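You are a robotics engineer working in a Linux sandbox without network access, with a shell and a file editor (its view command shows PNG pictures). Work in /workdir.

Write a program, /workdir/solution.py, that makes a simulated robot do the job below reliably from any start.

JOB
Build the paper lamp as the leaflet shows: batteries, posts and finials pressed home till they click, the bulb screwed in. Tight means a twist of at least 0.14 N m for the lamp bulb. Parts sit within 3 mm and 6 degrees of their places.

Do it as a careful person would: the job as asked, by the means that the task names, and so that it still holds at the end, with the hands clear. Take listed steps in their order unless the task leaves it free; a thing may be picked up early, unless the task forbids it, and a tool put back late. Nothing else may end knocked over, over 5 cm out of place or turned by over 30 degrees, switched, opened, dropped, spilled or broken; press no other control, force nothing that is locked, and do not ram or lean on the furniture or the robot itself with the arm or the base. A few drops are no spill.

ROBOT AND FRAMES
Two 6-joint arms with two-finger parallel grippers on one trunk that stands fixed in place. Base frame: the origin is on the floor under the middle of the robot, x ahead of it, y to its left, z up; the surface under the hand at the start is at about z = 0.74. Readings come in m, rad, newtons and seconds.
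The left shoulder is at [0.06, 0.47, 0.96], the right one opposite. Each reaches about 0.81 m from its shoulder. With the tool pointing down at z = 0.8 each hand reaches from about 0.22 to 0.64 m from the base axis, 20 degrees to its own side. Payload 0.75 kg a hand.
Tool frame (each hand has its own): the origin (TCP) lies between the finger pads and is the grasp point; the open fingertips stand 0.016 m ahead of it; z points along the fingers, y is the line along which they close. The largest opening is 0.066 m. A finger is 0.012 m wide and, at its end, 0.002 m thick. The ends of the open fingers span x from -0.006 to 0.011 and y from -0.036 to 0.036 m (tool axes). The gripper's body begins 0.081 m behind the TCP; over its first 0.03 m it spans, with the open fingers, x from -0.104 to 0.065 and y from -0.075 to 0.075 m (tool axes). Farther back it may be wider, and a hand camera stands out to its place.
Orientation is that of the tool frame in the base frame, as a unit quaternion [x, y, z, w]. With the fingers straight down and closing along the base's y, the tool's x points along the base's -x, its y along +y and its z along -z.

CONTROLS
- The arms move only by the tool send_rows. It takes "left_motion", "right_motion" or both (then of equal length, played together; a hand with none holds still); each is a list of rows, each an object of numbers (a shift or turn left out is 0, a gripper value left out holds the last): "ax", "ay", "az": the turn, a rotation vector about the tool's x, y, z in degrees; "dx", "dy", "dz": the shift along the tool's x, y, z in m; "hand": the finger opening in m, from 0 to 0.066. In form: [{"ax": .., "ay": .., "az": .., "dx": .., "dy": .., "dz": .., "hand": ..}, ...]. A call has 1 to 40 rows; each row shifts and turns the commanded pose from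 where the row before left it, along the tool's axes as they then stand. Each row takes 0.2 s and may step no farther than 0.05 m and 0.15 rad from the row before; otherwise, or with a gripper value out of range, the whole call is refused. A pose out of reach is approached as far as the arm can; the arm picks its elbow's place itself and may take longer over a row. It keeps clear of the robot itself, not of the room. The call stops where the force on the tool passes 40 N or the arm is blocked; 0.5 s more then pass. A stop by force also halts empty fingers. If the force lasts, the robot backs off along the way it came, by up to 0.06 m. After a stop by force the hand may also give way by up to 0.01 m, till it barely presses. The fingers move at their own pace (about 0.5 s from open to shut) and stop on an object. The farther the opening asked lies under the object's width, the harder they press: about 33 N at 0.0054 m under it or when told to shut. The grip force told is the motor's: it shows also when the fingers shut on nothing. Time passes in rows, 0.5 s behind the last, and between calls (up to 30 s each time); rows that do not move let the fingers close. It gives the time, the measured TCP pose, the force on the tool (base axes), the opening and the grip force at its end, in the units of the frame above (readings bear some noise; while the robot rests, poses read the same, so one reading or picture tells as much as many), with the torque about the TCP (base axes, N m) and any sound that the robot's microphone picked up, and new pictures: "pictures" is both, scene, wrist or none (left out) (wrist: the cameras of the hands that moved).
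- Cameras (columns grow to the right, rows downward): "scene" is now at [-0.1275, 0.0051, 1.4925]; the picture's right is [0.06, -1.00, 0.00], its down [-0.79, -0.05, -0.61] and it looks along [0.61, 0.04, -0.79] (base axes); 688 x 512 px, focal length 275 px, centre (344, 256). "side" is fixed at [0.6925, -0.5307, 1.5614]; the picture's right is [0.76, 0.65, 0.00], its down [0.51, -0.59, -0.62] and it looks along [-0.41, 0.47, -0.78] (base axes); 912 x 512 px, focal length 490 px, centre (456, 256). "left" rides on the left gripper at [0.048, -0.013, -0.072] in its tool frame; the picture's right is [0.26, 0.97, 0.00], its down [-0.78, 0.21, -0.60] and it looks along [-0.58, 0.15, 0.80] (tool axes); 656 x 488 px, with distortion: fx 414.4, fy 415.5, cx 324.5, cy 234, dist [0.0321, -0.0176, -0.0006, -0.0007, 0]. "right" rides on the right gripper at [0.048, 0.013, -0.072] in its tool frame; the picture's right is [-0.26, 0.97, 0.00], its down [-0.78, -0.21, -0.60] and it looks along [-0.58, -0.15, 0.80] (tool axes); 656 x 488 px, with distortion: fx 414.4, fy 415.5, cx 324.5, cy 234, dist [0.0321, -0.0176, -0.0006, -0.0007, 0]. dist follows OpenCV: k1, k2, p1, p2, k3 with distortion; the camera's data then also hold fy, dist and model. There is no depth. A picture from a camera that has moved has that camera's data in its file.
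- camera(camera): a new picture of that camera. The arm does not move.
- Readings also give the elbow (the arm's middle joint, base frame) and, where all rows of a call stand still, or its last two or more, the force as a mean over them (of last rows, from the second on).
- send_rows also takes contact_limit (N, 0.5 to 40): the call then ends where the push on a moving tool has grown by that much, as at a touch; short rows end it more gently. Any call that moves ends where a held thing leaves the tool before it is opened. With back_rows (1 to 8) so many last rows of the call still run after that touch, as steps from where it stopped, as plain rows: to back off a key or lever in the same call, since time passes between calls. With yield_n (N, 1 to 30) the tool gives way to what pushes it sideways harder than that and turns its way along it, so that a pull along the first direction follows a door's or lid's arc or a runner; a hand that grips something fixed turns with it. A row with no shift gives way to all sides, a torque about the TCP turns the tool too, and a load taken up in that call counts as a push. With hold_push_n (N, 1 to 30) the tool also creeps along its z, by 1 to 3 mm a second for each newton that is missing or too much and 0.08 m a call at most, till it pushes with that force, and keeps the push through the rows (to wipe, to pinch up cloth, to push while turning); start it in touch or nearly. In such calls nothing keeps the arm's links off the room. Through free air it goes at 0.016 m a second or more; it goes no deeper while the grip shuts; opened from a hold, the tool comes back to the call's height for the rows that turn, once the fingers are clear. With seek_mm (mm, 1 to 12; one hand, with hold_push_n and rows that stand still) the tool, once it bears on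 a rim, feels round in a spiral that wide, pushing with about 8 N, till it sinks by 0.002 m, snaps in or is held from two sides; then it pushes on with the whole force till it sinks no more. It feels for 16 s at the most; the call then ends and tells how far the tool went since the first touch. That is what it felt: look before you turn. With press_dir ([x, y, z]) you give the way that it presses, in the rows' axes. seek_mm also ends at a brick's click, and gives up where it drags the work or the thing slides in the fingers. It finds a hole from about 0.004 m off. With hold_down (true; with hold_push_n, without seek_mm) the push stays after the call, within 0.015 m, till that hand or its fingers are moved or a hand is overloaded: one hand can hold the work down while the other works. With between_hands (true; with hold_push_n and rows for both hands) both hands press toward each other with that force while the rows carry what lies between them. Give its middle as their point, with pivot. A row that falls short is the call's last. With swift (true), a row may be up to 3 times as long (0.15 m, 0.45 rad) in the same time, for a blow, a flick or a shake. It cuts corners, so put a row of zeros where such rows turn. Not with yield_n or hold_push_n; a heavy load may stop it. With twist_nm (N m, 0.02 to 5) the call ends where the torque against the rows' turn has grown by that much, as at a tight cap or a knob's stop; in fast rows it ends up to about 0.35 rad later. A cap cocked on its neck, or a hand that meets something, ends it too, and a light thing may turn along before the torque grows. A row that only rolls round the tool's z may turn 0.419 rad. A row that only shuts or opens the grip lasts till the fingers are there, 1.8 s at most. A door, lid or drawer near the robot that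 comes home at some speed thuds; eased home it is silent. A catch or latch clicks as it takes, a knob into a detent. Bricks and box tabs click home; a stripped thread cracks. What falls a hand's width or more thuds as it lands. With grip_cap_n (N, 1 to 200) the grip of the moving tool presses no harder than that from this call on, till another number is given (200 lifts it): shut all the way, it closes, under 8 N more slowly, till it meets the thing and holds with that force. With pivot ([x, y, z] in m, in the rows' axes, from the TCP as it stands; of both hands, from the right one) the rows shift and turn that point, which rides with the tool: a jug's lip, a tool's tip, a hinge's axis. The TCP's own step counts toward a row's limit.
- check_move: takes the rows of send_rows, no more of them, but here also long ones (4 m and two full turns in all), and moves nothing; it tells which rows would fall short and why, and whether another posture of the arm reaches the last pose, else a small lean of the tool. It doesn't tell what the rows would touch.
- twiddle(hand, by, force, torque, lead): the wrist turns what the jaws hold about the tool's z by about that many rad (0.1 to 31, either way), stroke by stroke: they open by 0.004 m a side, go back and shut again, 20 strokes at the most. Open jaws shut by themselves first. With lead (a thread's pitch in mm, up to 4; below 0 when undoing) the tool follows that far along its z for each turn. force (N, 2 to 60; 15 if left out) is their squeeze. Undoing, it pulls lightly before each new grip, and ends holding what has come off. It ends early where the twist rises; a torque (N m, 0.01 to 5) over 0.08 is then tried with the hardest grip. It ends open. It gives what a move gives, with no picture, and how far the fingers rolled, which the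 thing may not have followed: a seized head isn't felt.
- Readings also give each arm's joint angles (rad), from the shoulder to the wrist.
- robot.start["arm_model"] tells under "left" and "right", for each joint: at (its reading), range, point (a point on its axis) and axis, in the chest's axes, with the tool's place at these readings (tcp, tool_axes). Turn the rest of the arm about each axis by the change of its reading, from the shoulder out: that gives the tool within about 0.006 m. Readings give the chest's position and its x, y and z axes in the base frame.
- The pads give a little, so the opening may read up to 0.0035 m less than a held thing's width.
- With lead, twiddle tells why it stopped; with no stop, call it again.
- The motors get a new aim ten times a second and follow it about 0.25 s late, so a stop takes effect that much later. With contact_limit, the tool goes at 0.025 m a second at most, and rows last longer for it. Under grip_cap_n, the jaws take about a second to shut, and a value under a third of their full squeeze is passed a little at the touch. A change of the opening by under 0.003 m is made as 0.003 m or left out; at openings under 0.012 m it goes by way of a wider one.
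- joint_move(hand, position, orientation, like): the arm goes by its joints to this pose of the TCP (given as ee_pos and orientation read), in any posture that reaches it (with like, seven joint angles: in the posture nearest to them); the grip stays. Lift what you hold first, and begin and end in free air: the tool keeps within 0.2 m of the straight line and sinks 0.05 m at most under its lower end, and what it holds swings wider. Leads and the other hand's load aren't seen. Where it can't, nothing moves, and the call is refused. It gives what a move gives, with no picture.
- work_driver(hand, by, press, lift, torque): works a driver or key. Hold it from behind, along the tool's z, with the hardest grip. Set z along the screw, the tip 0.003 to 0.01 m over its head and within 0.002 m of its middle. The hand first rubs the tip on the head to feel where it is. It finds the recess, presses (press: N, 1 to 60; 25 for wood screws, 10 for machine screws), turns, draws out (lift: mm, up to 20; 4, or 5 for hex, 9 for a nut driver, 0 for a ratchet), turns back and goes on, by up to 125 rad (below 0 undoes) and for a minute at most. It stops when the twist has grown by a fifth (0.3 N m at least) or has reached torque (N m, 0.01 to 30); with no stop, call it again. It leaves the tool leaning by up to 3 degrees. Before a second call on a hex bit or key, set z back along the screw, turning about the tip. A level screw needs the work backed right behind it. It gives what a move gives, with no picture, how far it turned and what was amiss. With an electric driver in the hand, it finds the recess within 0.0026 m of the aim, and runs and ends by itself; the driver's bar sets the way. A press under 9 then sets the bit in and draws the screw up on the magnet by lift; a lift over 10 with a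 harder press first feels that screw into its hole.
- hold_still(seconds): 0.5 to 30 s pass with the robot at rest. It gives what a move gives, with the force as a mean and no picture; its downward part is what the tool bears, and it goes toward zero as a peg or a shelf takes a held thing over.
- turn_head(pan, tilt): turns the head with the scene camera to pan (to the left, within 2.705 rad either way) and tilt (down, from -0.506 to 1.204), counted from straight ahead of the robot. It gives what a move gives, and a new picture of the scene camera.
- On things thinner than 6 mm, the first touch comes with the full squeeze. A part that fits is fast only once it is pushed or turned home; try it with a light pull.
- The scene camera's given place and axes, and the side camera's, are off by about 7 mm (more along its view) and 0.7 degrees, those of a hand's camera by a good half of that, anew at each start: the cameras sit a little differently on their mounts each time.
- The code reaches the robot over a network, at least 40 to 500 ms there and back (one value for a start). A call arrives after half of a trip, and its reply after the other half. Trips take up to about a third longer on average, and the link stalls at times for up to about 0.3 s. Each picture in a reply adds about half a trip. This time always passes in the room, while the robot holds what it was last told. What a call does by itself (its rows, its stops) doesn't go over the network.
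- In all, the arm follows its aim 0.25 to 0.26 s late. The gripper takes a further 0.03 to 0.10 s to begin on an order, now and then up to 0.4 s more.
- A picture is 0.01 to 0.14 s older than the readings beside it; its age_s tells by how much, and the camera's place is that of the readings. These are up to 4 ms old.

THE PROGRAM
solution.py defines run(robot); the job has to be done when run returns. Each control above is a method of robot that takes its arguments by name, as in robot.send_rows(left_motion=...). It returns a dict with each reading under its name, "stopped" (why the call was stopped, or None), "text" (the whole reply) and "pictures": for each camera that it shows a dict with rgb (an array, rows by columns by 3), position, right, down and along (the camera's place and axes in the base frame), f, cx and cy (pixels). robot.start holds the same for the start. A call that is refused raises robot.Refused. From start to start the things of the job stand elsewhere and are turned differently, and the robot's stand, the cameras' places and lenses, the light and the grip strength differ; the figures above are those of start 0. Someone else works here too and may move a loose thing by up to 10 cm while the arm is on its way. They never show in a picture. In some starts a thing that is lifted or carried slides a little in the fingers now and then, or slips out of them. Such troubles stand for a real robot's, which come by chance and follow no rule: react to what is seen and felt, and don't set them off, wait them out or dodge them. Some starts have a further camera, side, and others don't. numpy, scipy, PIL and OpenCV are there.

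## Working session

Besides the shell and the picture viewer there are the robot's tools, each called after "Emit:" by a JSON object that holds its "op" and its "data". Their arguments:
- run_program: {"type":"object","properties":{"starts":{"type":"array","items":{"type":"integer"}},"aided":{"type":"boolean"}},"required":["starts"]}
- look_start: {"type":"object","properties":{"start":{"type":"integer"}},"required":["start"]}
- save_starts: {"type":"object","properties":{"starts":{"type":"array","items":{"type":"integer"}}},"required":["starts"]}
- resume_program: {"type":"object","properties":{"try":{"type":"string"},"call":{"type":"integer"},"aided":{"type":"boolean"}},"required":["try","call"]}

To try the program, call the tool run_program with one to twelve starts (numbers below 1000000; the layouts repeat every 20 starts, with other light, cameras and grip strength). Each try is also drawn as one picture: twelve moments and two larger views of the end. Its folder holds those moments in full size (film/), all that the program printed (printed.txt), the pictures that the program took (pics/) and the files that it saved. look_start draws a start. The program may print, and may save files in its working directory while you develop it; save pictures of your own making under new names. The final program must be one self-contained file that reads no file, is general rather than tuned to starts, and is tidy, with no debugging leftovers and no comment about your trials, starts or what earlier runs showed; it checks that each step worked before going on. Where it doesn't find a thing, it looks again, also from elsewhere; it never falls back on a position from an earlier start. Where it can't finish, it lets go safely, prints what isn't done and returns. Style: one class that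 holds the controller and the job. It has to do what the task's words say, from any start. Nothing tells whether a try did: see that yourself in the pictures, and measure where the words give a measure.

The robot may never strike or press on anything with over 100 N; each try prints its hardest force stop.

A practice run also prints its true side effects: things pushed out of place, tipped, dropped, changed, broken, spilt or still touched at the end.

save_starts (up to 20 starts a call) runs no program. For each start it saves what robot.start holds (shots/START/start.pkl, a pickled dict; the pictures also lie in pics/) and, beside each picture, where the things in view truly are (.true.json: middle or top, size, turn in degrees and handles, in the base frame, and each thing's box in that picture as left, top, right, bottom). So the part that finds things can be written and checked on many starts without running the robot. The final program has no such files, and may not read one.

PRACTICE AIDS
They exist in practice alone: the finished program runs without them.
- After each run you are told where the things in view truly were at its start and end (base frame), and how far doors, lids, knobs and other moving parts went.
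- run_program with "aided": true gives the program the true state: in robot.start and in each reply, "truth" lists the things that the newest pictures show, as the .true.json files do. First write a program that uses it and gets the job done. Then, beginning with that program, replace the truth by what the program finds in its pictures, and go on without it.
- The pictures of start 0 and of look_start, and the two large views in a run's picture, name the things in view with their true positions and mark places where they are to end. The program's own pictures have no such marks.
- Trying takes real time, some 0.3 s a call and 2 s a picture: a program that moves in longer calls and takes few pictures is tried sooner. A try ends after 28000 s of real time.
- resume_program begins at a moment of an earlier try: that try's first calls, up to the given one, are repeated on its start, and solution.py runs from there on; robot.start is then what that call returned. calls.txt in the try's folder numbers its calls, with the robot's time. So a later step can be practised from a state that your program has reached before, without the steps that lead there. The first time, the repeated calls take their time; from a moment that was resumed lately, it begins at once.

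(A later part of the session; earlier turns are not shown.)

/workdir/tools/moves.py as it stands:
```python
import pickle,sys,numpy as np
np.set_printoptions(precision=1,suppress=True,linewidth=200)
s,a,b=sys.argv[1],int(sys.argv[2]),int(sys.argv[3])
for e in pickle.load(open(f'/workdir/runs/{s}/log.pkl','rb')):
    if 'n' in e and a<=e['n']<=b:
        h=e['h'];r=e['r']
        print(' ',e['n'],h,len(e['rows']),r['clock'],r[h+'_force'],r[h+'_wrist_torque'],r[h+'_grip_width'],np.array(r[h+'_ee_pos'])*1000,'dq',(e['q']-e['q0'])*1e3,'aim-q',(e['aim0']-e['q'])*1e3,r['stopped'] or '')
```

```bash
cd /workdir; python3 tools/moves.py 015_start108 495 512 | cut -c1-220; grep -v 'stops so far' runs/015_start108/dev.txt | awk -F'[][ ]' '$2>=485 && $2<=525' | cut -c1-200
```

```text
  497 left 6 1020.7 [3.8, -7.2, 18.5] [0.61, -0.6, 0.0] 0.0192 [437.   86.3 804.8] dq [ 2.3  1.3  1.4 12.6 -3.6 -2.3] aim-q [-2.  31.2 16.1 46.2 -7.9  1.8] 
  498 left 1 1021.8 [0.4, -3.8, -2.8] [0.26, 0.11, 0.16] 0.0192 [437.   86.4 805.2] dq [-0.1 -1.2  0.6  0.2  0.1 -2. ] aim-q [  0.1 -25.5  -5.4  -2.9  -0.4   2. ] 
  501 left 1 1024.7 [0.3, -3.1, -3.2] [0.22, -0.15, 0.11] 0.0192 [436.9  86.4 805.2] dq [2.7 0.1 1.5 1.8 0.5 0.5] aim-q [ -2.7 -26.7  -6.3  -4.6  -0.9  -0.5] 
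  502 left 2 1026.0 [0.9, -2.5, -2.9] [0.07, -0.07, 0.04] 0.0343 [437.6  87.1 805.4] dq [-1.8 -0.4  0.1  0.   0.2 -2. ] aim-q [ -0.9 -26.3  -6.4  -4.7  -1.1   1.5] 
  503 left 4 1027.7 [9.0, -13.6, -8.0] [-0.19, 0.02, -0.3] 0.0343 [408.5  87.2 832.5] dq [ 56.1 -94.7  69.5  40.2  50.8  -3. ] aim-q [  2.9 -47.3   3.2   3.9   0.5  -7.6] 
  507 left 41 1043.0 [6.8, -7.1, 10.8] [0.19, 0.25, -0.04] 0.0343 [ 244.3  299.6 1140.2] dq [ -319.6 -1038.4    53.8  1044.2   867.   1602.1] aim-q [  1.  -24.    1.   -2.3  -4.9   7.5] 
  509 right 43 1053.5 [-1.7, 4.6, 6.2] [-0.09, -0.16, -0.3] 0.0203 [ 258.9 -141.6  900.7] dq [  639.4   -33.2   643.4 -1537.1   307.   2740. ] aim-q [-5.  -0.5 -1.  -5.4 -1.9 -3.2] 
  511 right 36 1062.5 [0.6, 12.9, -4.9] [0.1, 0.15, 0.33] 0.0653 [ 226.9 -183.1  991.2] dq [  117.6  -242.2    40.3   133.9   268.  -2944.6] aim-q [  0.2 -27.   -0.8  -1.8   4.6 -10.5] 
[486 1004] see 118 l [0.1, -0.1, 0.1, -0.2, 0.8, 0.2] r [0.0, 0.0, -0.1, -0.2, -0.1, -0.2] 0.82/779 post 0.67/105 [-0.1, -0.1, 0.0, -0.3, 0.1, 0.8]
[486 1004] rival 0.6679 106 0.715 100.2 [-0.1 -0.1  1.2 -0.9 -0.2 -0. ]
[486 1004] misfit post [-1.8  2.4 23.9] [ 3.  1. -3.]
[489 1008] see 119 l [0.1, 0.1, -0.0, -0.1, 0.1, 0.0] r [-0.0, 0.2, -0.0, -0.2, -0.1, -0.1] 0.83/743 post 0.70/100 [-0.1, -1.5, 1.0, -29.2, 0.2, -0.2]
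[489 1008] rival 0.6979 100.1 0.701 99.3 [-0.  -0.1  0.2 -2.  -0.1 -0. ]
[489 1008] misfit post [ 0.9  1.3 16.2] [-24.   6.  -4.]
[490 1012] pressed 5 [4.0, -5.2, 5.6] [0.22, -0.23, 0.14] False
[493 1013] see 120 l [-0.1, 0.1, 0.0, -0.3, 0.2, -0.0] r [0.1, 0.0, -0.0, -0.1, -0.0, 0.0] 0.83/690 post 0.70/91 [-0.0, -0.2, 0.1, -2.5, -0.2, 0.6]
[493 1013] rival 0.6991 91.66 0.6998 91.91 [-0.   0.   0.   0.  -0.2  0.1]
[493 1013] misfit post [-0.5  0.2 11.4] [-40.   0.   4.]
[493 1013] misfit post [-0.5  0.2 11.4] [-40.   0.   4.]
[493 1013] misfit post [-0.5  0.2 11.4] [-40.   0.   4.]
[496 1017] see 121 l [0.1, 0.0, 0.1, -0.1, 0.2, 0.2] r [0.1, 0.1, 0.0, -0.1, 0.1, -0.1] 0.83/693 post 0.71/107 [-0.0, -1.0, 0.2, -21.9, 0.1, -0.3]
[496 1017] rival 0.7065 107.9 0.7121 107.3 [-0.  -0.   0.1 -1.1 -0.1  0. ]
[496 1017] misfit post [-0.1  0.5  2.7] [-20.   0.  -5.]
[496 1017] misfit post [-0.1  0.5  2.7] [-20.   0.  -5.]
[497 1021] pressed 12 [3.8, -7.2, 18.5] [0.61, -0.6, 0.0] True
[500 1022] see 122 l [-0.0, -0.0, 0.0, -0.2, 0.4, 0.0] r [0.1, -0.0, -0.0, -0.1, 0.1, 0.1] 0.83/687 post 0.75/103 [-0.0, 1.3, 0.2, 29.0, 0.7, 0.4]
[500 1022] rival 0.7479 103.7 0.7414 105.6 [-0.   0.1  0.1  0.9  0.2  0. ]
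[500 1022] misfit post [-0.2  0.3  1.4] [-0. -1. -2.]
[505 1028] see 123 l [-0.2, -0.2, -0.2, 0.2, -0.8, 0.5] r [0.0, 0.1, -0.0, 0.0, -0.2, 0.1] 0.83/954 post 0.95/114 [0.4, 0.4, 0.5, 0.6, -0.2, -1.1]
[505 1028] CHECKPOINT 505 call 505
[505 1028] misfit post [-0.2 -0.1  1.5] [-1.  0. -3.]
[505 1028] DONE post
[505 1028] CHECKPOINT 505 call 505
[505 1028] TAKE panel [-0.16   -0.1508 -0.0007] right z [ 0.932   0.     -0.3624] at [-0.028  0.     0.127] put_in 1.583
[510 1054] see 124 r [0.3, -0.6, -0.4, -0.6, 0.9, -0.7] 0.67/593 panel 0.14/85 [0.0, -0.0, 0.0, -0.2, -0.0, 0.0]
[510 1054] SETBACK the panel is not where it was
[510 1054] CHECKPOINT 510 call 510
[512 1062] see 125 r [1.1, 0.6, -0.6, 1.0, 0.2, -1.3] 0.73/1054 panel 0.87/149 [0.2, -0.0, -0.0, -19.6, 3.2, 0.9]
[512 1062] TAKE panel [-0.1598 -0.1505 -0.    ] right z [ 0.932   0.     -0.3624] at [-0.028  0.     0.127] put_in 1.714
[514 1075] see 126 r [0.3, -0.2, -0.3, -0.5, 1.0, 0.1] 0.69/607 panel 0.44/85 [0.1, -0.1, -0.0, 0.3, -2.0, -0.8]
[516 1077] see 127 r [0.2, 0.0, -0.0, -0.2, 0.2, 0.1] 0.66/573 panel 0.40/109 [0.0, -0.1, -0.0, 0.3, -0.3, -1.0]
[518 1081] at part right [-1.002  -0.5133 -0.1309]
[519 1082] closed 0.0036
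[520 1084] lift 0.0175 [ 0.3984  0.4506 19.871 ] [0.1, 4.3, -9.0]
[521 1086] lift 0.035 [-0.6572 -1.3077 35.5555] [1.1, -4.0, -9.5]
[522 1086] see 128 r [-0.2, -0.3, -0.2, 0.3, 0.7, -0.5] 0.67/446 panel 0.58/87 [0.7, -0.3, 0.2, -1.7, -3.6, -4.6]
[522 1086] rival 0.5781 87.38 0.5884 86.39 [ 0.4 -0.   0.5 -0.  -1.5  0.1]
[522 1086] CHECKPOINT 522 call 522
[522 1086] STEP put_in right 0.7511
```

```bash
cd /workdir; python3 tools/moves.py 015_start109 778 806 | cut -c1-220; grep -v 'stops so far' runs/015_start109/dev.txt | awk -F'[][ ]' '$2>=770 && $2<=815' | cut -c1-200; cat src/kin.py
```

```text
  779 right 3 1416.1 [-5.4, -4.7, 3.3] [-0.25, 0.18, -0.02] 0.0167 [545.8  53.1 962. ] dq [ -0.2  -0.1  13.2  -2.  -41.6  -2. ] aim-q [ -4.3  12.8 -46.9  -9.1  11.5   3.5] 
  782 right 10 1419.8 [6.5, 6.8, 9.3] [-0.1, 0.22, -0.02] 0.0167 [546.9  53.  950.1] dq [  0.2   6.6  26.9  -4.1 -35.1  -2.4] aim-q [ -4.   16.1 -23.7  -7.3  10.5   3.9] 
  785 right 6 1422.6 [24.0, 25.8, 11.4] [-0.19, 0.05, 0.01] 0.0167 [545.7  51.8 943.1] dq [  1.1  -4.5  28.2   0.9 -18.7   2.9] aim-q [ -1.3  17.8 -18.1   0.9  30.4  -2.9] 
  786 right 1 1423.5 [27.5, 28.1, 2.0] [-0.12, 0.23, -0.01] 0.0167 [545.1  51.3 943.1] dq [ -1.4  -9.7  24.4   9.1 -26.5  -7. ] aim-q [  1.4 -21.8 -31.1  -9.2  20.7   7. ] 
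  789 right 6 1426.6 [4.6, 3.9, 0.3] [-0.15, 0.21, 0.01] 0.0167 [543.9  50.2 940.5] dq [  1.2  -6.8  20.5  -1.8 -14.    2.5] aim-q [-1.4 55.9  3.9  6.4 45.6 -2.5] stopped in row 6 (right hand): the force on the tool pass
  790 right 1 1427.5 [4.8, 2.8, -5.9] [-0.12, 0.16, -0.04] 0.0167 [544.3  50.6 941.2] dq [-1.   0.2 -0.7  6.9 -3.5 -2. ] aim-q [  1.  -31.5  -6.   -7.   -2.4   2. ] 
  793 right 6 1430.9 [11.2, 14.1, 23.0] [-0.24, -0.01, 0.01] 0.0167 [543.4  50.2 940.1] dq [ -0.5  -2.9   4.2  16.6   8.8 -11.1] aim-q [  0.3  69.6  28.9 -11.4  34.9  11.1] 
  794 right 2 1432.0 [2.1, 2.5, -7.0] [0.02, -0.14, 0.02] 0.0167 [544.1  50.6 941.4] dq [-0.7 -0.6  0.3  2.2 -6.7  2. ] aim-q [  0.7 -30.8  -7.   -2.2   0.8  -2. ] 
  797 right 6 1434.8 [-1.2, -1.4, 23.0] [0.51, -0.7, 0.04] 0.0167 [543.1  49.9 940.3] dq [-0.  -3.4  2.3  9.6 13.2 -7.8] aim-q [-0.2 87.6 39.3 -7.1 42.4  7.9] 
  798 right 3 1436.2 [5.0, 4.1, -6.3] [-0.13, 0.03, 0.03] 0.0167 [543.6  50.4 941.6] dq [-0.7 -0.1 -1.5  5.2 -3.6 -2. ] aim-q [  0.7 -31.2  -5.2  -5.2  -2.3   2. ] 
  801 right 7 1439.2 [-4.8, -4.3, -3.4] [-0.03, 0.11, 0.01] 0.0167 [543.3  49.9 940.5] dq [  0.6  -0.8  -1.2   3.4  13.3 -10.5] aim-q [ -0.8 105.   52.7  -4.1  55.8  10.5] stopped in row 7 (right hand): the force on the 
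  802 right 1 1440.3 [4.9, 5.5, -6.2] [0.07, -0.17, -0.01] 0.0167 [543.8  50.4 941.5] dq [-0.6 -0.2  0.2  4.2 -5.8  0. ] aim-q [  0.6 -31.1  -6.8  -4.2  -0.    0. ] 
  805 right 1 1442.2 [-4.7, -5.1, -7.2] [-0.11, 0.0, -0.01] 0.0167 [544.   50.9 943.8] dq [ 0.7 -3.7 -0.4  7.3  3.3 -2.5] aim-q [ -0.7 -27.7  -6.3  -7.3  -9.2   2.5] 
  806 right 2 1443.6 [-1.4, -2.2, -6.2] [-0.21, 0.32, 0.01] 0.0298 [544.9  50.9 945.5] dq [-0.3 -0.4 -2.8 -4.9 -1.1  0. ] aim-q [ -0.5 -27.3  -3.4  -2.4  -8.1   2.5] 
[770 1396] closed 0.0168
[771 1398] lift 0.015 [-3.3357  0.2292 14.6823] [12.0, 0.6, -10.8]
[772 1400] lift 0.03 [-2.5828  0.6407 29.8298] [-4.1, 1.2, -8.0]
[773 1400] see 203 r [-0.2, -0.1, -0.1, 0.1, -0.6, -0.2] 0.55/155 finial 0.66/37 [0.0, -0.2, 0.4, -1.1, -0.3, -0.1]
[773 1400] rival 0.6648 37.68 0.6687 37.15 [  0.    1.1  -0.7 -29.2   0.1   0. ]
[773 1400] CHECKPOINT 773 call 773
[773 1400] STEP put_in right 1.636
[778 1414] see 204 l [-0.2, 0.4, 0.3, -0.6, -0.9, 0.9] r [-0.3, 0.2, 0.4, -0.4, -0.2, 0.1] 0.71/513 finial 0.90/69 [-0.0, 0.1, -0.2, -4.6, -0.4, -0.0]
[781 1416] see 205 l [-0.2, 0.0, -0.0, -0.1, -0.3, 0.1] r [0.0, -0.0, 0.2, -0.2, 0.1, -0.0] 0.73/505 finial 0.92/69 [-0.0, -0.1, -0.0, -2.1, 0.3, -0.0]
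[781 1416] misfit finial [-1.1 -1.9 20.6] [6. 6. 9.]
[784 1420] see 206 l [-0.0, 0.0, 0.0, 0.0, -0.1, 0.0] r [0.0, -0.1, 0.1, -0.2, 0.0, -0.1] 0.67/459 finial 0.88/68 [-0.0, -0.1, -0.0, 1.0, 0.4, -0.1]
[784 1420] misfit finial [ 0.2 -1.1  8.7] [11.  1. 11.]
[785 1423] pressed 5 [24.0, 25.8, 11.4] [-0.19, 0.05, 0.01] False
[788 1424] see 207 l [-0.0, 0.1, -0.0, -0.4, -0.2, 0.1] r [-0.3, -0.0, 0.3, -0.0, 0.1, 0.0] 0.68/434 finial 0.61/66 [0.0, 0.4, 0.0, 6.0, 0.0, 0.0]
[788 1424] rival 0.607 66.75 0.6446 67.85 [ 0.   0.6  0.  45.8  0.   0. ]
[788 1424] misfit finial [ 0.1 -1.7  1.9] [26.  7. 11.]
[788 1424] misfit finial [ 0.1 -1.7  1.9] [26.  7. 11.]
[788 1424] misfit finial [ 0.1 -1.7  1.9] [26.  7. 11.]
[788 1424] misfit finial [ 0.1 -1.7  1.9] [26.  7. 11.]
[789 1427] pressed 12 [4.6, 3.9, 0.3] [-0.15, 0.21, 0.01] False
[792 1428] see 208 l [-0.1, 0.0, -0.1, 0.0, -0.0, -0.1] r [0.1, 0.1, 0.1, -0.1, 0.0, -0.1] 0.69/408 finial 0.43/58 [0.0, 0.8, 2.1, -5.4, 0.1, 0.0]
[792 1428] rival 0.4329 58.62 0.8029 58.5 [-0.   0.9  0.5 45.7 -0.   0. ]
[792 1428] JUMP
[792 1428] see 209 l [-0.0, -0.0, -0.0, 0.1, 0.1, -0.0] r [0.0, 0.0, 0.0, -0.1, 0.1, -0.2] 0.74/410 finial 0.81/58 [-0.0, 0.1, -0.0, 3.5, -0.9, 0.0]
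[792 1428] misfit finial [0.2 0.1 3.2] [76. 11.  9.]
[793 1431] pressed 16.2 [11.2, 14.1, 23.0] [-0.24, -0.01, 0.01] False
[796 1432] see 210 l [-0.0, 0.0, 0.0, 0.1, 0.1, 0.0] r [-0.1, -0.0, -0.0, -0.1, 0.0, -0.2] 0.73/412 finial 0.81/57 [0.0, 0.1, 0.0, 5.6, -0.6, 0.0]
[796 1432] misfit finial [-0.1  0.2  3.1] [80. 22. 10.]
[797 1435] pressed 20.4 [-1.2, -1.4, 23.0] [0.51, -0.7, 0.04] False
[800 1436] see 211 l [-0.1, 0.0, -0.0, 0.1, -0.0, 0.1] r [0.1, 0.0, 0.1, -0.1, 0.1, -0.1] 0.75/427 finial 0.81/57 [0.0, 0.1, 0.0, 6.6, -0.4, -0.0]
[800 1436] misfit finial [-0.2  0.   3.5] [81. 28. 11.]
[801 1439] pressed 25.2 [-4.8, -4.3, -3.4] [-0.03, 0.11, 0.01] False
[804 1440] see 212 l [-0.1, 0.0, 0.0, 0.2, -0.1, 0.1] r [-0.0, 0.1, 0.0, -0.1, 0.0, -0.1] 0.73/415 finial 0.81/56 [0.0, 0.2, 0.1, 7.8, -0.4, 0.0]
[804 1440] misfit finial [-0.   0.3  3.5] [86. 27. 15.]
[809 1445] see 213 l [-0.0, -0.1, 0.0, -0.2, -0.0, 0.0] r [-0.1, 0.1, -0.1, -0.1, -0.1, 0.2] 0.74/501 finial 0.90/77 [0.4, 0.1, -5.4, -3.3, 0.2, 0.1]
[809 1445] CHECKPOINT 809 call 809
[809 1445] misfit finial [-0.4  1.3  2.3] [87. 28. 17.]
[809 1445] misfit finial [-0.4  1.3  2.3] [87. 28. 17.]
[809 1445] AGAIN finial 1
[813 1457] see 214 l [-0.9, -0.6, 0.2, 0.6, -1.1, 1.2] 0.75/420 finial 0.50/55 [-0.1, -0.2, 0.1, 1.0, 0.0, 0.1]
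[815 1459] see 215 l [-0.1, -0.1, 0.0, -0.2, -0.7, 0.1] 0.71/367 finial 0.57/64 [-0.1, -0.0, 0.0, -0.5, 0.2, 0.2]
"""Builds the paper lamp with two arms.

A solid model of the kit and the grippers is fitted to the edges in the hand cameras' pictures. One Kalman
filter draws from these fits both the places of the parts and the errors of the arms' own readings.
"""
from contextlib import suppress
from functools import partial
from itertools import product
from types import SimpleNamespace as Record

import cv2
import numpy as np
from scipy.spatial.transform import Rotation

# ---------------------------------------------------------------- poses

UP = np.array([0.0, 0.0, 1.0])


def rx(angle):
    c, s = np.cos(angle), np.sin(angle)
    return np.array([[1, 0, 0], [0, c, -s], [0, s, c]])


def ry(angle):
    c, s = np.cos(angle), np.sin(angle)
    return np.array([[c, 0, s], [0, 1, 0], [-s, 0, c]])


def rz(angle):
    c, s = np.cos(angle), np.sin(angle)
    return np.array([[c, -s, 0], [s, c, 0], [0, 0, 1]])


def skew(v):
    return np.array([[0, -v[2], v[1]], [v[2], 0, -v[0]], [-v[1], v[0], 0]])


def expm(vector):
    return cv2.Rodrigues(np.array(vector, float))[0]


def logm(R):
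    return Rotation.from_matrix(R).as_rotvec()


def pose(R=np.eye(3), at=(0, 0, 0)):
    T = np.eye(4)
    T[:3, :3], T[:3, 3] = R, at
    return T


def shift(x, y, z):
    return pose(at=(x, y, z))


def inverse(T):
    return pose(T[:3, :3].T, -T[:3, :3].T @ T[:3, 3])


def apply(T, points):
    return np.asarray(points) @ T[:3, :3].T + T[:3, 3]


def nudge(step):
    return pose(expm(step[3:]), step[:3])


def offset(A, B):
    """The shift and turn that lead from pose A to pose B, in the axes of A."""
    D = inverse(A) @ B
    return np.r_[D[:3, 3], logm(D[:3, :3])]


def adjoint(D):
    """Turns a small step of the frame D into the same motion of the frame that D is given in."""
    A = np.zeros((6, 6))
    A[:3, :3] = A[3:, 3:] = D[:3, :3]
    A[:3, 3:] = skew(D[:3, 3]) @ D[:3, :3]
    return A


def variances(*sigmas):
    return np.diag(np.hstack(sigmas) ** 2)


# ---------------------------------------------------------------- the arms

SIDE = {'left': -1.0, 'right': 1.0}
UPPER_ARM, ELBOW_OFFSET, FOREARM, HAND = np.hypot(0.3, 0.06), np.arctan2(0.06, 0.3), 0.3, 0.1997
LOWEST = np.array([-3.0, -1.7, 0.4, -2.95, 0.2, -2.99])
HIGHEST = np.array([3.0, 1.19, 2.42, 2.95, 2.14, 2.99])
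OPEN = 0.066

# The masses of upper arm, forearm and hand that each joint bears.
BORNE = np.array([1.0, 0.9, 0.9]) * (np.arange(6)[:, None] < [2, 3, 6])
# Each joint's stiffness (N m/rad). Its sag and its friction (rad), without load and for each N m of it.
STIFFNESS = np.array([100.0, 170.0, 220.0, 18.0, 55.0, 13.0])
SAG = np.array([[0, 4.5, 0, 0, 1.5, 0], [0, 2.6, 1.5, 9, 8, 0]]) / 1000
FRICTION = np.array([[2.6, 8.5, 6.5, 2.8, 3.5, 1.5], [0, 1.55, 0, 0, 0, 0]]) / 1000
WORTH_TURNING_BACK = np.array([0.6, 1, 1.5, 2, 2, 3]) / 1000


def chain(side, q):
    """The tool's pose, and a point and the axis of each joint, seen from the shoulder."""
    waist = rz(side * q[0])
    upper = waist @ ry(q[1])
    fore = upper @ ry(q[2])
    roll = fore @ rz(side * q[3])
    tool = roll @ ry(q[4]) @ rz(side * q[5])
    elbow = upper @ [0.06, 0, 0.3]
    wrist = elbow + FOREARM * fore[:, 2]
    points = np.array([np.zeros(3), np.zeros(3), elbow, wrist, wrist, wrist])
    axes = np.array([side * UP, waist[:, 1], waist[:, 1], side * fore[:, 2], roll[:, 1], side * tool[:, 2]])
    return pose(tool, wrist + HAND * tool[:, 2]), points, axes


def forward(side, q):
    return chain(side, q)[0]


def jacobian(side, q):
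    T, points, axes = chain(side, q)
    return np.vstack([np.cross(axes, T[:3, 3] - points).T, axes.T])


def backward(side, T):
    """The joint angles for a pose of the tool, elbow up; a stretched arm if the pose is too far."""
    wrist = T[:3, 3] - HAND * T[:3, 2]
    azimuth, radius = np.arctan2(wrist[1], wrist[0]), np.hypot(wrist[0], wrist[1])
    bend = np.arccos(np.clip((wrist @ wrist - UPPER_ARM ** 2 - FOREARM ** 2) / (2 * UPPER_ARM * FOREARM), -1, 1))
    slope = np.arctan2(radius, wrist[2]) - np.arctan2(FOREARM * np.sin(bend), UPPER_ARM + FOREARM * np.cos(bend))
    M = (rz(azimuth) @ ry(slope + bend)).T @ T[:3, :3]
    return np.array([side * azimuth, slope - ELBOW_OFFSET, bend + ELBOW_OFFSET, side * np.arctan2(M[1, 2], M[0, 2]),
                     np.arccos(np.clip(M[2, 2], -1, 1)), side * np.arctan2(M[2, 1], -M[2, 0])])


def weight_torques(side, q):
    """What the arm weighs on each of its joints."""
    T, points, axes = chain(side, q)
    middles = np.array([(points[1] + points[2]) / 2, (points[2] + points[3]) / 2, points[3] + 0.08 * T[:3, 2]])
    moments = BORNE @ middles - BORNE.sum(1)[:, None] * points
    return 9.81 * (axes[:, 1] * moments[:, 0] - axes[:, 0] * moments[:, 1])


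def lags(side, q):
    """How far the aim has to lie from each joint to turn it backward, and forward, against weight and friction."""
    weight = weight_torques(side, q)
    return np.outer((-1, 1), FRICTION[0] + FRICTION[1] * np.abs(weight)) - SAG[0] - SAG[1] * weight


def slack(q):
    """How far the joints are from the ends of their useful range."""
    return min((q - LOWEST).min(), (HIGHEST - q).min())


def tool_axes(heading, lean):
    """Fingers that close level and lean from straight down toward the heading, with the camera below them."""
    return rz(heading) @ ry(np.pi - lean)


def upright(T):
    """The pose, tipped by the least turn that sets its z axis straight up."""
    axis = np.cross(T[:3, 2], UP)
    size = max(np.linalg.norm(axis), 1e-9)
    return pose(expm(axis / size * np.arctan2(size, T[2, 2])) @ T[:3, :3], T[:3, 3])


def rows_between(side, a, b):
    """Rows for the robot that carry its aim from one set of joint angles to another."""
    for count in range(1, 100):
        poses = [forward(side, q) for q in np.linspace(a, b, count + 1)]
        steps = np.array([offset(A, B) for A, B in zip(poses, poses[1:])])
        if np.linalg.norm(steps[:, :3], axis=1).max() < 0.0495 and np.linalg.norm(steps[:, 3:], axis=1).max() < 0.148:
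            break
    return [as_row(step) for step in steps]


def as_row(step):
    return dict(zip(('dx', 'dy', 'dz', 'ax', 'ay', 'az'), map(float, np.r_[step[:3], np.degrees(step[3:])])))
```

```bash
cd /workdir; sed -n 503,512p runs/015_start108/calls.txt | cut -c1-250; grep -n 'stops so far' runs/015_start108/dev.txt | head -3 | cut -c1-400; grep -n 'stops so far' runs/015_start109/dev.txt | tail -1 | cut -c1-400; grep -h 'stroke' runs/015_start10[05789]/dev.txt | awk '{printf "%s/%.2f ", $4,$5} END{print ""}'
```

```text
503 1027.7 s send_rows
504 1028.0 s camera
505 1028.6 s camera
506 1042.0 s send_rows
507 1043.0 s send_rows
508 1052.0 s send_rows
509 1053.5 s send_rows
510 1053.9 s camera
511 1062.5 s send_rows
512 1062.8 s camera
250:[333 695] REPLY send_rows stops so far: 1, the hardest at 40 N|stopped in row 1 (right hand): the force on the tool passed its limit at 40 N (the readings are from after the stop); the commanded pose is now the measured one
251:[334 697] REPLY send_rows stops so far: 1, the hardest at 40 N
252:[335 699] REPLY send_rows stops so far: 1, the hardest at 40 N
1028:[996 1783] REPLY send_rows stops so far: 2, the hardest at 40 N
16/0.10 16/0.12 16/0.10 16/0.11 16/0.10 16/0.16 15/0.15 15/0.06 15/0.11 15/0.57 15/0.54 15/0.09 15/0.12 15/0.05 15/0.05 15/0.09 15/0.09 15/0.08 15/0.09 15/0.08 15/0.54 15/0.53 18/0.12 18/0.14 18/0.09 18/0.08 18/0.12 18/0.14 18/0.08 18/0.39 17/0.61 17/0.55 16/-0.13 15/0.14 15/0.15 15/0.18 15/0.13 15/0.12 15/0.13 15/0.14 15/0.17 12/0.39 12/0.43 12/0.09 12/0.06 12/0.06 12/0.04 12/0.04 13/0.05 13/0.05 13/0.12 13/0.15 13/0.12 13/0.09 13/0.38 13/0.43 
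```

```bash
cd /workdir; python3 tools/moves.py 015_start108 322 340 | cut -c1-220; awk -F'[][ ]' '$2>=305 && $2<=345' runs/015_start108/dev.txt | grep -v 'REPLY send_rows stops so far: 1, the hardest at 40 N$' | cut -c1-200
```

```text
  322 right 2 673.3 [30.6, 23.4, -4.5] [-0.29, 0.18, 0.24] 0.0515 [500.1   2.1 836.7] dq [ 0.4 -5.9  9.8  1.1 -4.3 -6. ] aim-q [ -6.3 -61.2  14.1  15.3  -1.5  -5.4] 
  323 right 2 674.5 [-9.5, -5.8, -5.6] [0.08, -0.37, -0.17] 0.0515 [498.8   0.9 836.9] dq [-1.   0.4 -2.3 -0.4 11.6  2. ] aim-q [ -6.  -62.   17.   17.6  -8.4  -7.4] 
  324 right 1 676.0 [-18.4, -11.5, -2.4] [0.23, -0.09, -0.26] 0.0385 [498.4   1.1 837.4] dq [ 0.5 -0.2 -1.3  0.   2.1  2. ] aim-q [ -6.5 -61.9  18.3  17.6 -10.5  -9.4] 
  325 right 22 681.4 [-14.2, -24.6, 11.8] [0.28, -0.14, 0.3] 0.0385 [500.2   3.2 841.5] dq [  367.    -55.6   111.4 -1376.8   -94.4  2747. ] aim-q [ 6.7  5.1  9.7 19.3 -3.6  2.7] 
  326 right 1 682.6 [-4.0, -4.0, -0.2] [-0.13, 0.16, -0.16] 0.0385 [499.9   3.4 841.5] dq [  0.6   8.5 -18.5   5.7  15.   -2. ] aim-q [ -0.6 -40.6  12.4  -9.4 -17.1   2. ] 
  327 right 1 683.9 [-4.4, -8.1, -1.5] [-0.04, 0.17, -0.15] 0.0515 [501.    3.8 842.2] dq [ 0.4  0.3  0.6 -8.8 -4.5  0. ] aim-q [ -1.  -40.9  11.8  -0.7 -12.7   2. ] 
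  328 right 18 688.6 [-28.7, -19.3, 2.2] [0.23, -0.14, -0.22] 0.0515 [499.1   1.8 831.5] dq [ -366.1    59.3  -100.7  1374.9    76.8 -2740. ] aim-q [ -6.5 -22.1   8.1  13.1  -2.4 -10. ] 
  330 right 2 690.8 [29.3, 22.6, -4.4] [-0.24, 0.15, 0.22] 0.0515 [502.5   3.3 836. ] dq [-2.3 -7.1  2.7  5.5 -7.1 -5.8] aim-q [ -5.8 -63.8  19.5  15.   -1.3  -6.6] 
  331 right 2 692.1 [-9.4, -5.8, -5.7] [0.02, -0.3, -0.16] 0.0515 [499.5   1.7 835.7] dq [-0.8 -5.6 12.2  4.3  8.9 -3. ] aim-q [ -5.6 -60.1  12.9  13.2  -4.3  -1.6] 
  332 right 1 693.6 [13.7, 10.3, 0.0] [0.1, 0.15, 0.11] 0.0385 [499.1   1.8 836.5] dq [ 0.4 -2.   1.4  0.3  0.9  3. ] aim-q [ -5.9 -58.1  11.5  12.9  -5.3  -4.6] 
  333 right 1 695.1 [11.4, 7.4, 1.0] [-0.08, 0.2, 0.21] 0.0385 [499.1   1.8 836.5] dq [  2.4   3.3 -10.6 -12.    6.4   7. ] aim-q [ -2.4 -35.7   4.5  15.7  -8.5  -7. ] stopped in row 1 (right hand): the force on the tool
  334 right 2 697.0 [11.7, 7.8, 0.5] [0.03, 0.26, 0.15] 0.0515 [499.2   1.6 836.2] dq [ 0.1 -0.4  1.1 -1.8 -0.9  0. ] aim-q [-0.1  0.4 -1.1  1.8  0.9  0. ] 
  335 right 5 698.9 [27.3, 19.8, -2.2] [-0.01, -0.31, -0.18] 0.0515 [508.8 -21.2 887.7] dq [ -42.9 -139.5  111.1   15.5   12.9  -40. ] aim-q [ -1.8 -16.5 -16.7  -2.7  18.3   8.7] 
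  336 right 5 701.4 [26.7, 19.9, -0.5] [-0.09, 0.32, 0.14] 0.0515 [502.9 -14.9 891.8] dq [  86.5  -93.7   99.6 -259.4 -123.8  391. ] aim-q [  5.3 -21.7  -2.4  -8.3   4.3   9.4] 
  339 right 6 705.6 [-23.7, -22.3, -0.2] [0.2, -0.17, -0.07] 0.0515 [499.9  -5.2 847. ] dq [ 15.7  91.9 -33.6   7.2 -30.2  -7.6] aim-q [  2.7  -5.1 -22.3   1.8   4.9   5.1] 
[306 639] closed 0.0387
[307 644] stroke 15 0.129 [-11.1, -22.2, 10.6] [ 0.3  -0.07  0.26] 0.0385
[311 651] see 80 r [0.1, 0.2, -0.1, -0.4, 0.0, 0.3] 0.73/567 base 0.82/179 [1.2, 0.5, 0.0, -0.0, -0.0, 0.6] bulb 0.57/87 [-0.0, -0.0, -0.9, 0.4, 0.4, 0.0]
[311 651] misfit bulb [0.  0.3 3.3] [ 7. -0. -0.]
[315 658] closed 0.0385
[316 663] stroke 15 0.1438 [-12.6, -24.0, 11.0] [ 0.31 -0.24  0.29] 0.0385
[320 670] see 81 r [0.2, 0.1, 0.1, -0.2, -0.0, 0.5] 0.73/553 base 0.84/171 [0.9, 0.4, 0.0, 0.0, -0.0, 1.3] bulb 0.62/81 [0.0, -0.0, -0.8, 0.4, -0.2, -0.0]
[320 670] misfit bulb [0.  0.3 2.5] [ 7. -0. -0.]
[324 676] closed 0.0385
[325 681] stroke 15 0.1679 [-14.2, -24.6, 11.8] [ 0.28 -0.14  0.3 ] 0.0385
[329 689] see 82 r [0.2, 0.1, -0.2, -0.0, 0.1, 0.1] 0.74/539 base 0.85/171 [0.7, 0.4, 0.0, 0.0, -0.0, 0.4] bulb 0.57/77 [0.0, -0.0, -0.9, -0.0, 0.0, -0.0]
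[329 689] misfit bulb [0.  0.3 1.6] [ 7. -0. -0.]
[332 694] closed 0.0385
[332 694] SETBACK there is no room to turn the bulb
[332 694] CHECKPOINT 332 call 332
[333 695] REPLY send_rows stops so far: 1, the hardest at 40 N|stopped in row 1 (right hand): the force on the tool passed its limit at 40 N (the readings are from after the stop); the commanded pose 
[335 699] misfit bulb [0.  0.3 1.6] [ 7. -0. -0.]
[335 699] misfit bulb [0.  0.3 1.6] [ 7. -0. -0.]
[335 699] misfit bulb [0.  0.3 1.6] [ 7. -0. -0.]
[337 702] REPLY joint_move stops so far: 1, the hardest at 40 N
[338 702] see 83 r [0.1, 0.4, -0.0, -0.1, -0.5, 0.3] 0.81/653 bulb 0.90/70 [0.0, -0.0, -0.4, 3.9, 0.3, 0.0]
[340 706] see 84 r [0.1, 0.1, -0.2, 0.4, -0.1, 0.2] 0.85/631 bulb 0.88/82 [-0.0, 0.1, 0.1, 1.4, -0.2, -0.0]
[343 711] at part right [ 0.2748 -0.2103 -0.6844]
[344 712] closed 0.0385
[345 717] stroke 12 0.3932 [-13.0, -21.7, 8.1] [ 0.47 -0.06  0.54] 0.0385
```

```bash
cd /workdir; for s in 100 105 107 108 109; do echo "== $s"; grep -v 'stops so far' runs/015_start$s/dev.txt | grep -B1 DONE | grep misfit | cut -d' ' -f4- | sed 's/\] \[.*//; s/  */ /g' | awk '{printf "%s %s; ", substr($1,1,3), $NF} END{print ""}'; done; python3 - <<'E'
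import json,glob
for f in sorted(glob.glob('/workdir/runs/015_start101/*'))[:12]: print(f)
E
```

```text
== 100
bat 0.6; bat 0.3; bul 0.7; pos 1.6; pos 0.8; pos 1.2; pos 2.2; pan 0.9; pan -0.4; pan -0.3; pan 1.1; fra 1.6; fin 1.2; fin 2.1; fin 5.7; fin 1.6; roo 1.8; 
== 105
bat 0.3; bat 0.4; bul 0.7; pos 1.4; pos 1.7; pos 1.2; pos -0.2; pan -1.; pan -0.5; pan -0.8; pan -0.3; fra 1.1; fin 1.; fin 1.1; fin 4.1; fin 1.4; roo 1.6; 
== 107
bat 0.8; bat 0.5; bul 0.9; pos -1.; pos 1.1; pos 0.5; pos 0.1; pan -0.5; pan -0.1; pan -1.2; pan -0.3; fra 1.2; fin 0.9; fin 3.7; fin 0.8; fin 2.9; roo 1.5; 
== 108
bat 0.2; bat 0.4; bul 1.; pos -0.9; pos 1.6; pos 1.9; pos 1.5; pan -0.1; pan -0.3; pan -0.6; pan -0.5; fra 1.8; fin 0.9; fin 1.2; fin 0.9; fin 0.9; roo 1.7; 
== 109
bat 0.7; bat 0.5; bul 1.; pos 1.1; pos 1.8; pos -1.; pos 1.1; pan -0.1; pan 2.7; pan -2.6; pan -0.1; fra 1.6; fin 1.4; fin 1.4; fin 1.1; fin -2.3; roo 1.7; 
/workdir/runs/015_start101/calls.txt
/workdir/runs/015_start101/dev.txt
/workdir/runs/015_start101/film
/workdir/runs/015_start101/film.png
/workdir/runs/015_start101/log.pkl
/workdir/runs/015_start101/pics
/workdir/runs/015_start101/printed.txt
/workdir/runs/015_start101/see001_left.jpg
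/workdir/runs/015_start101/see002_left.jpg
/workdir/runs/015_start101/see003_left.jpg
/workdir/runs/015_start101/see004_left.jpg
/workdir/runs/015_start101/see005_left.jpg
```

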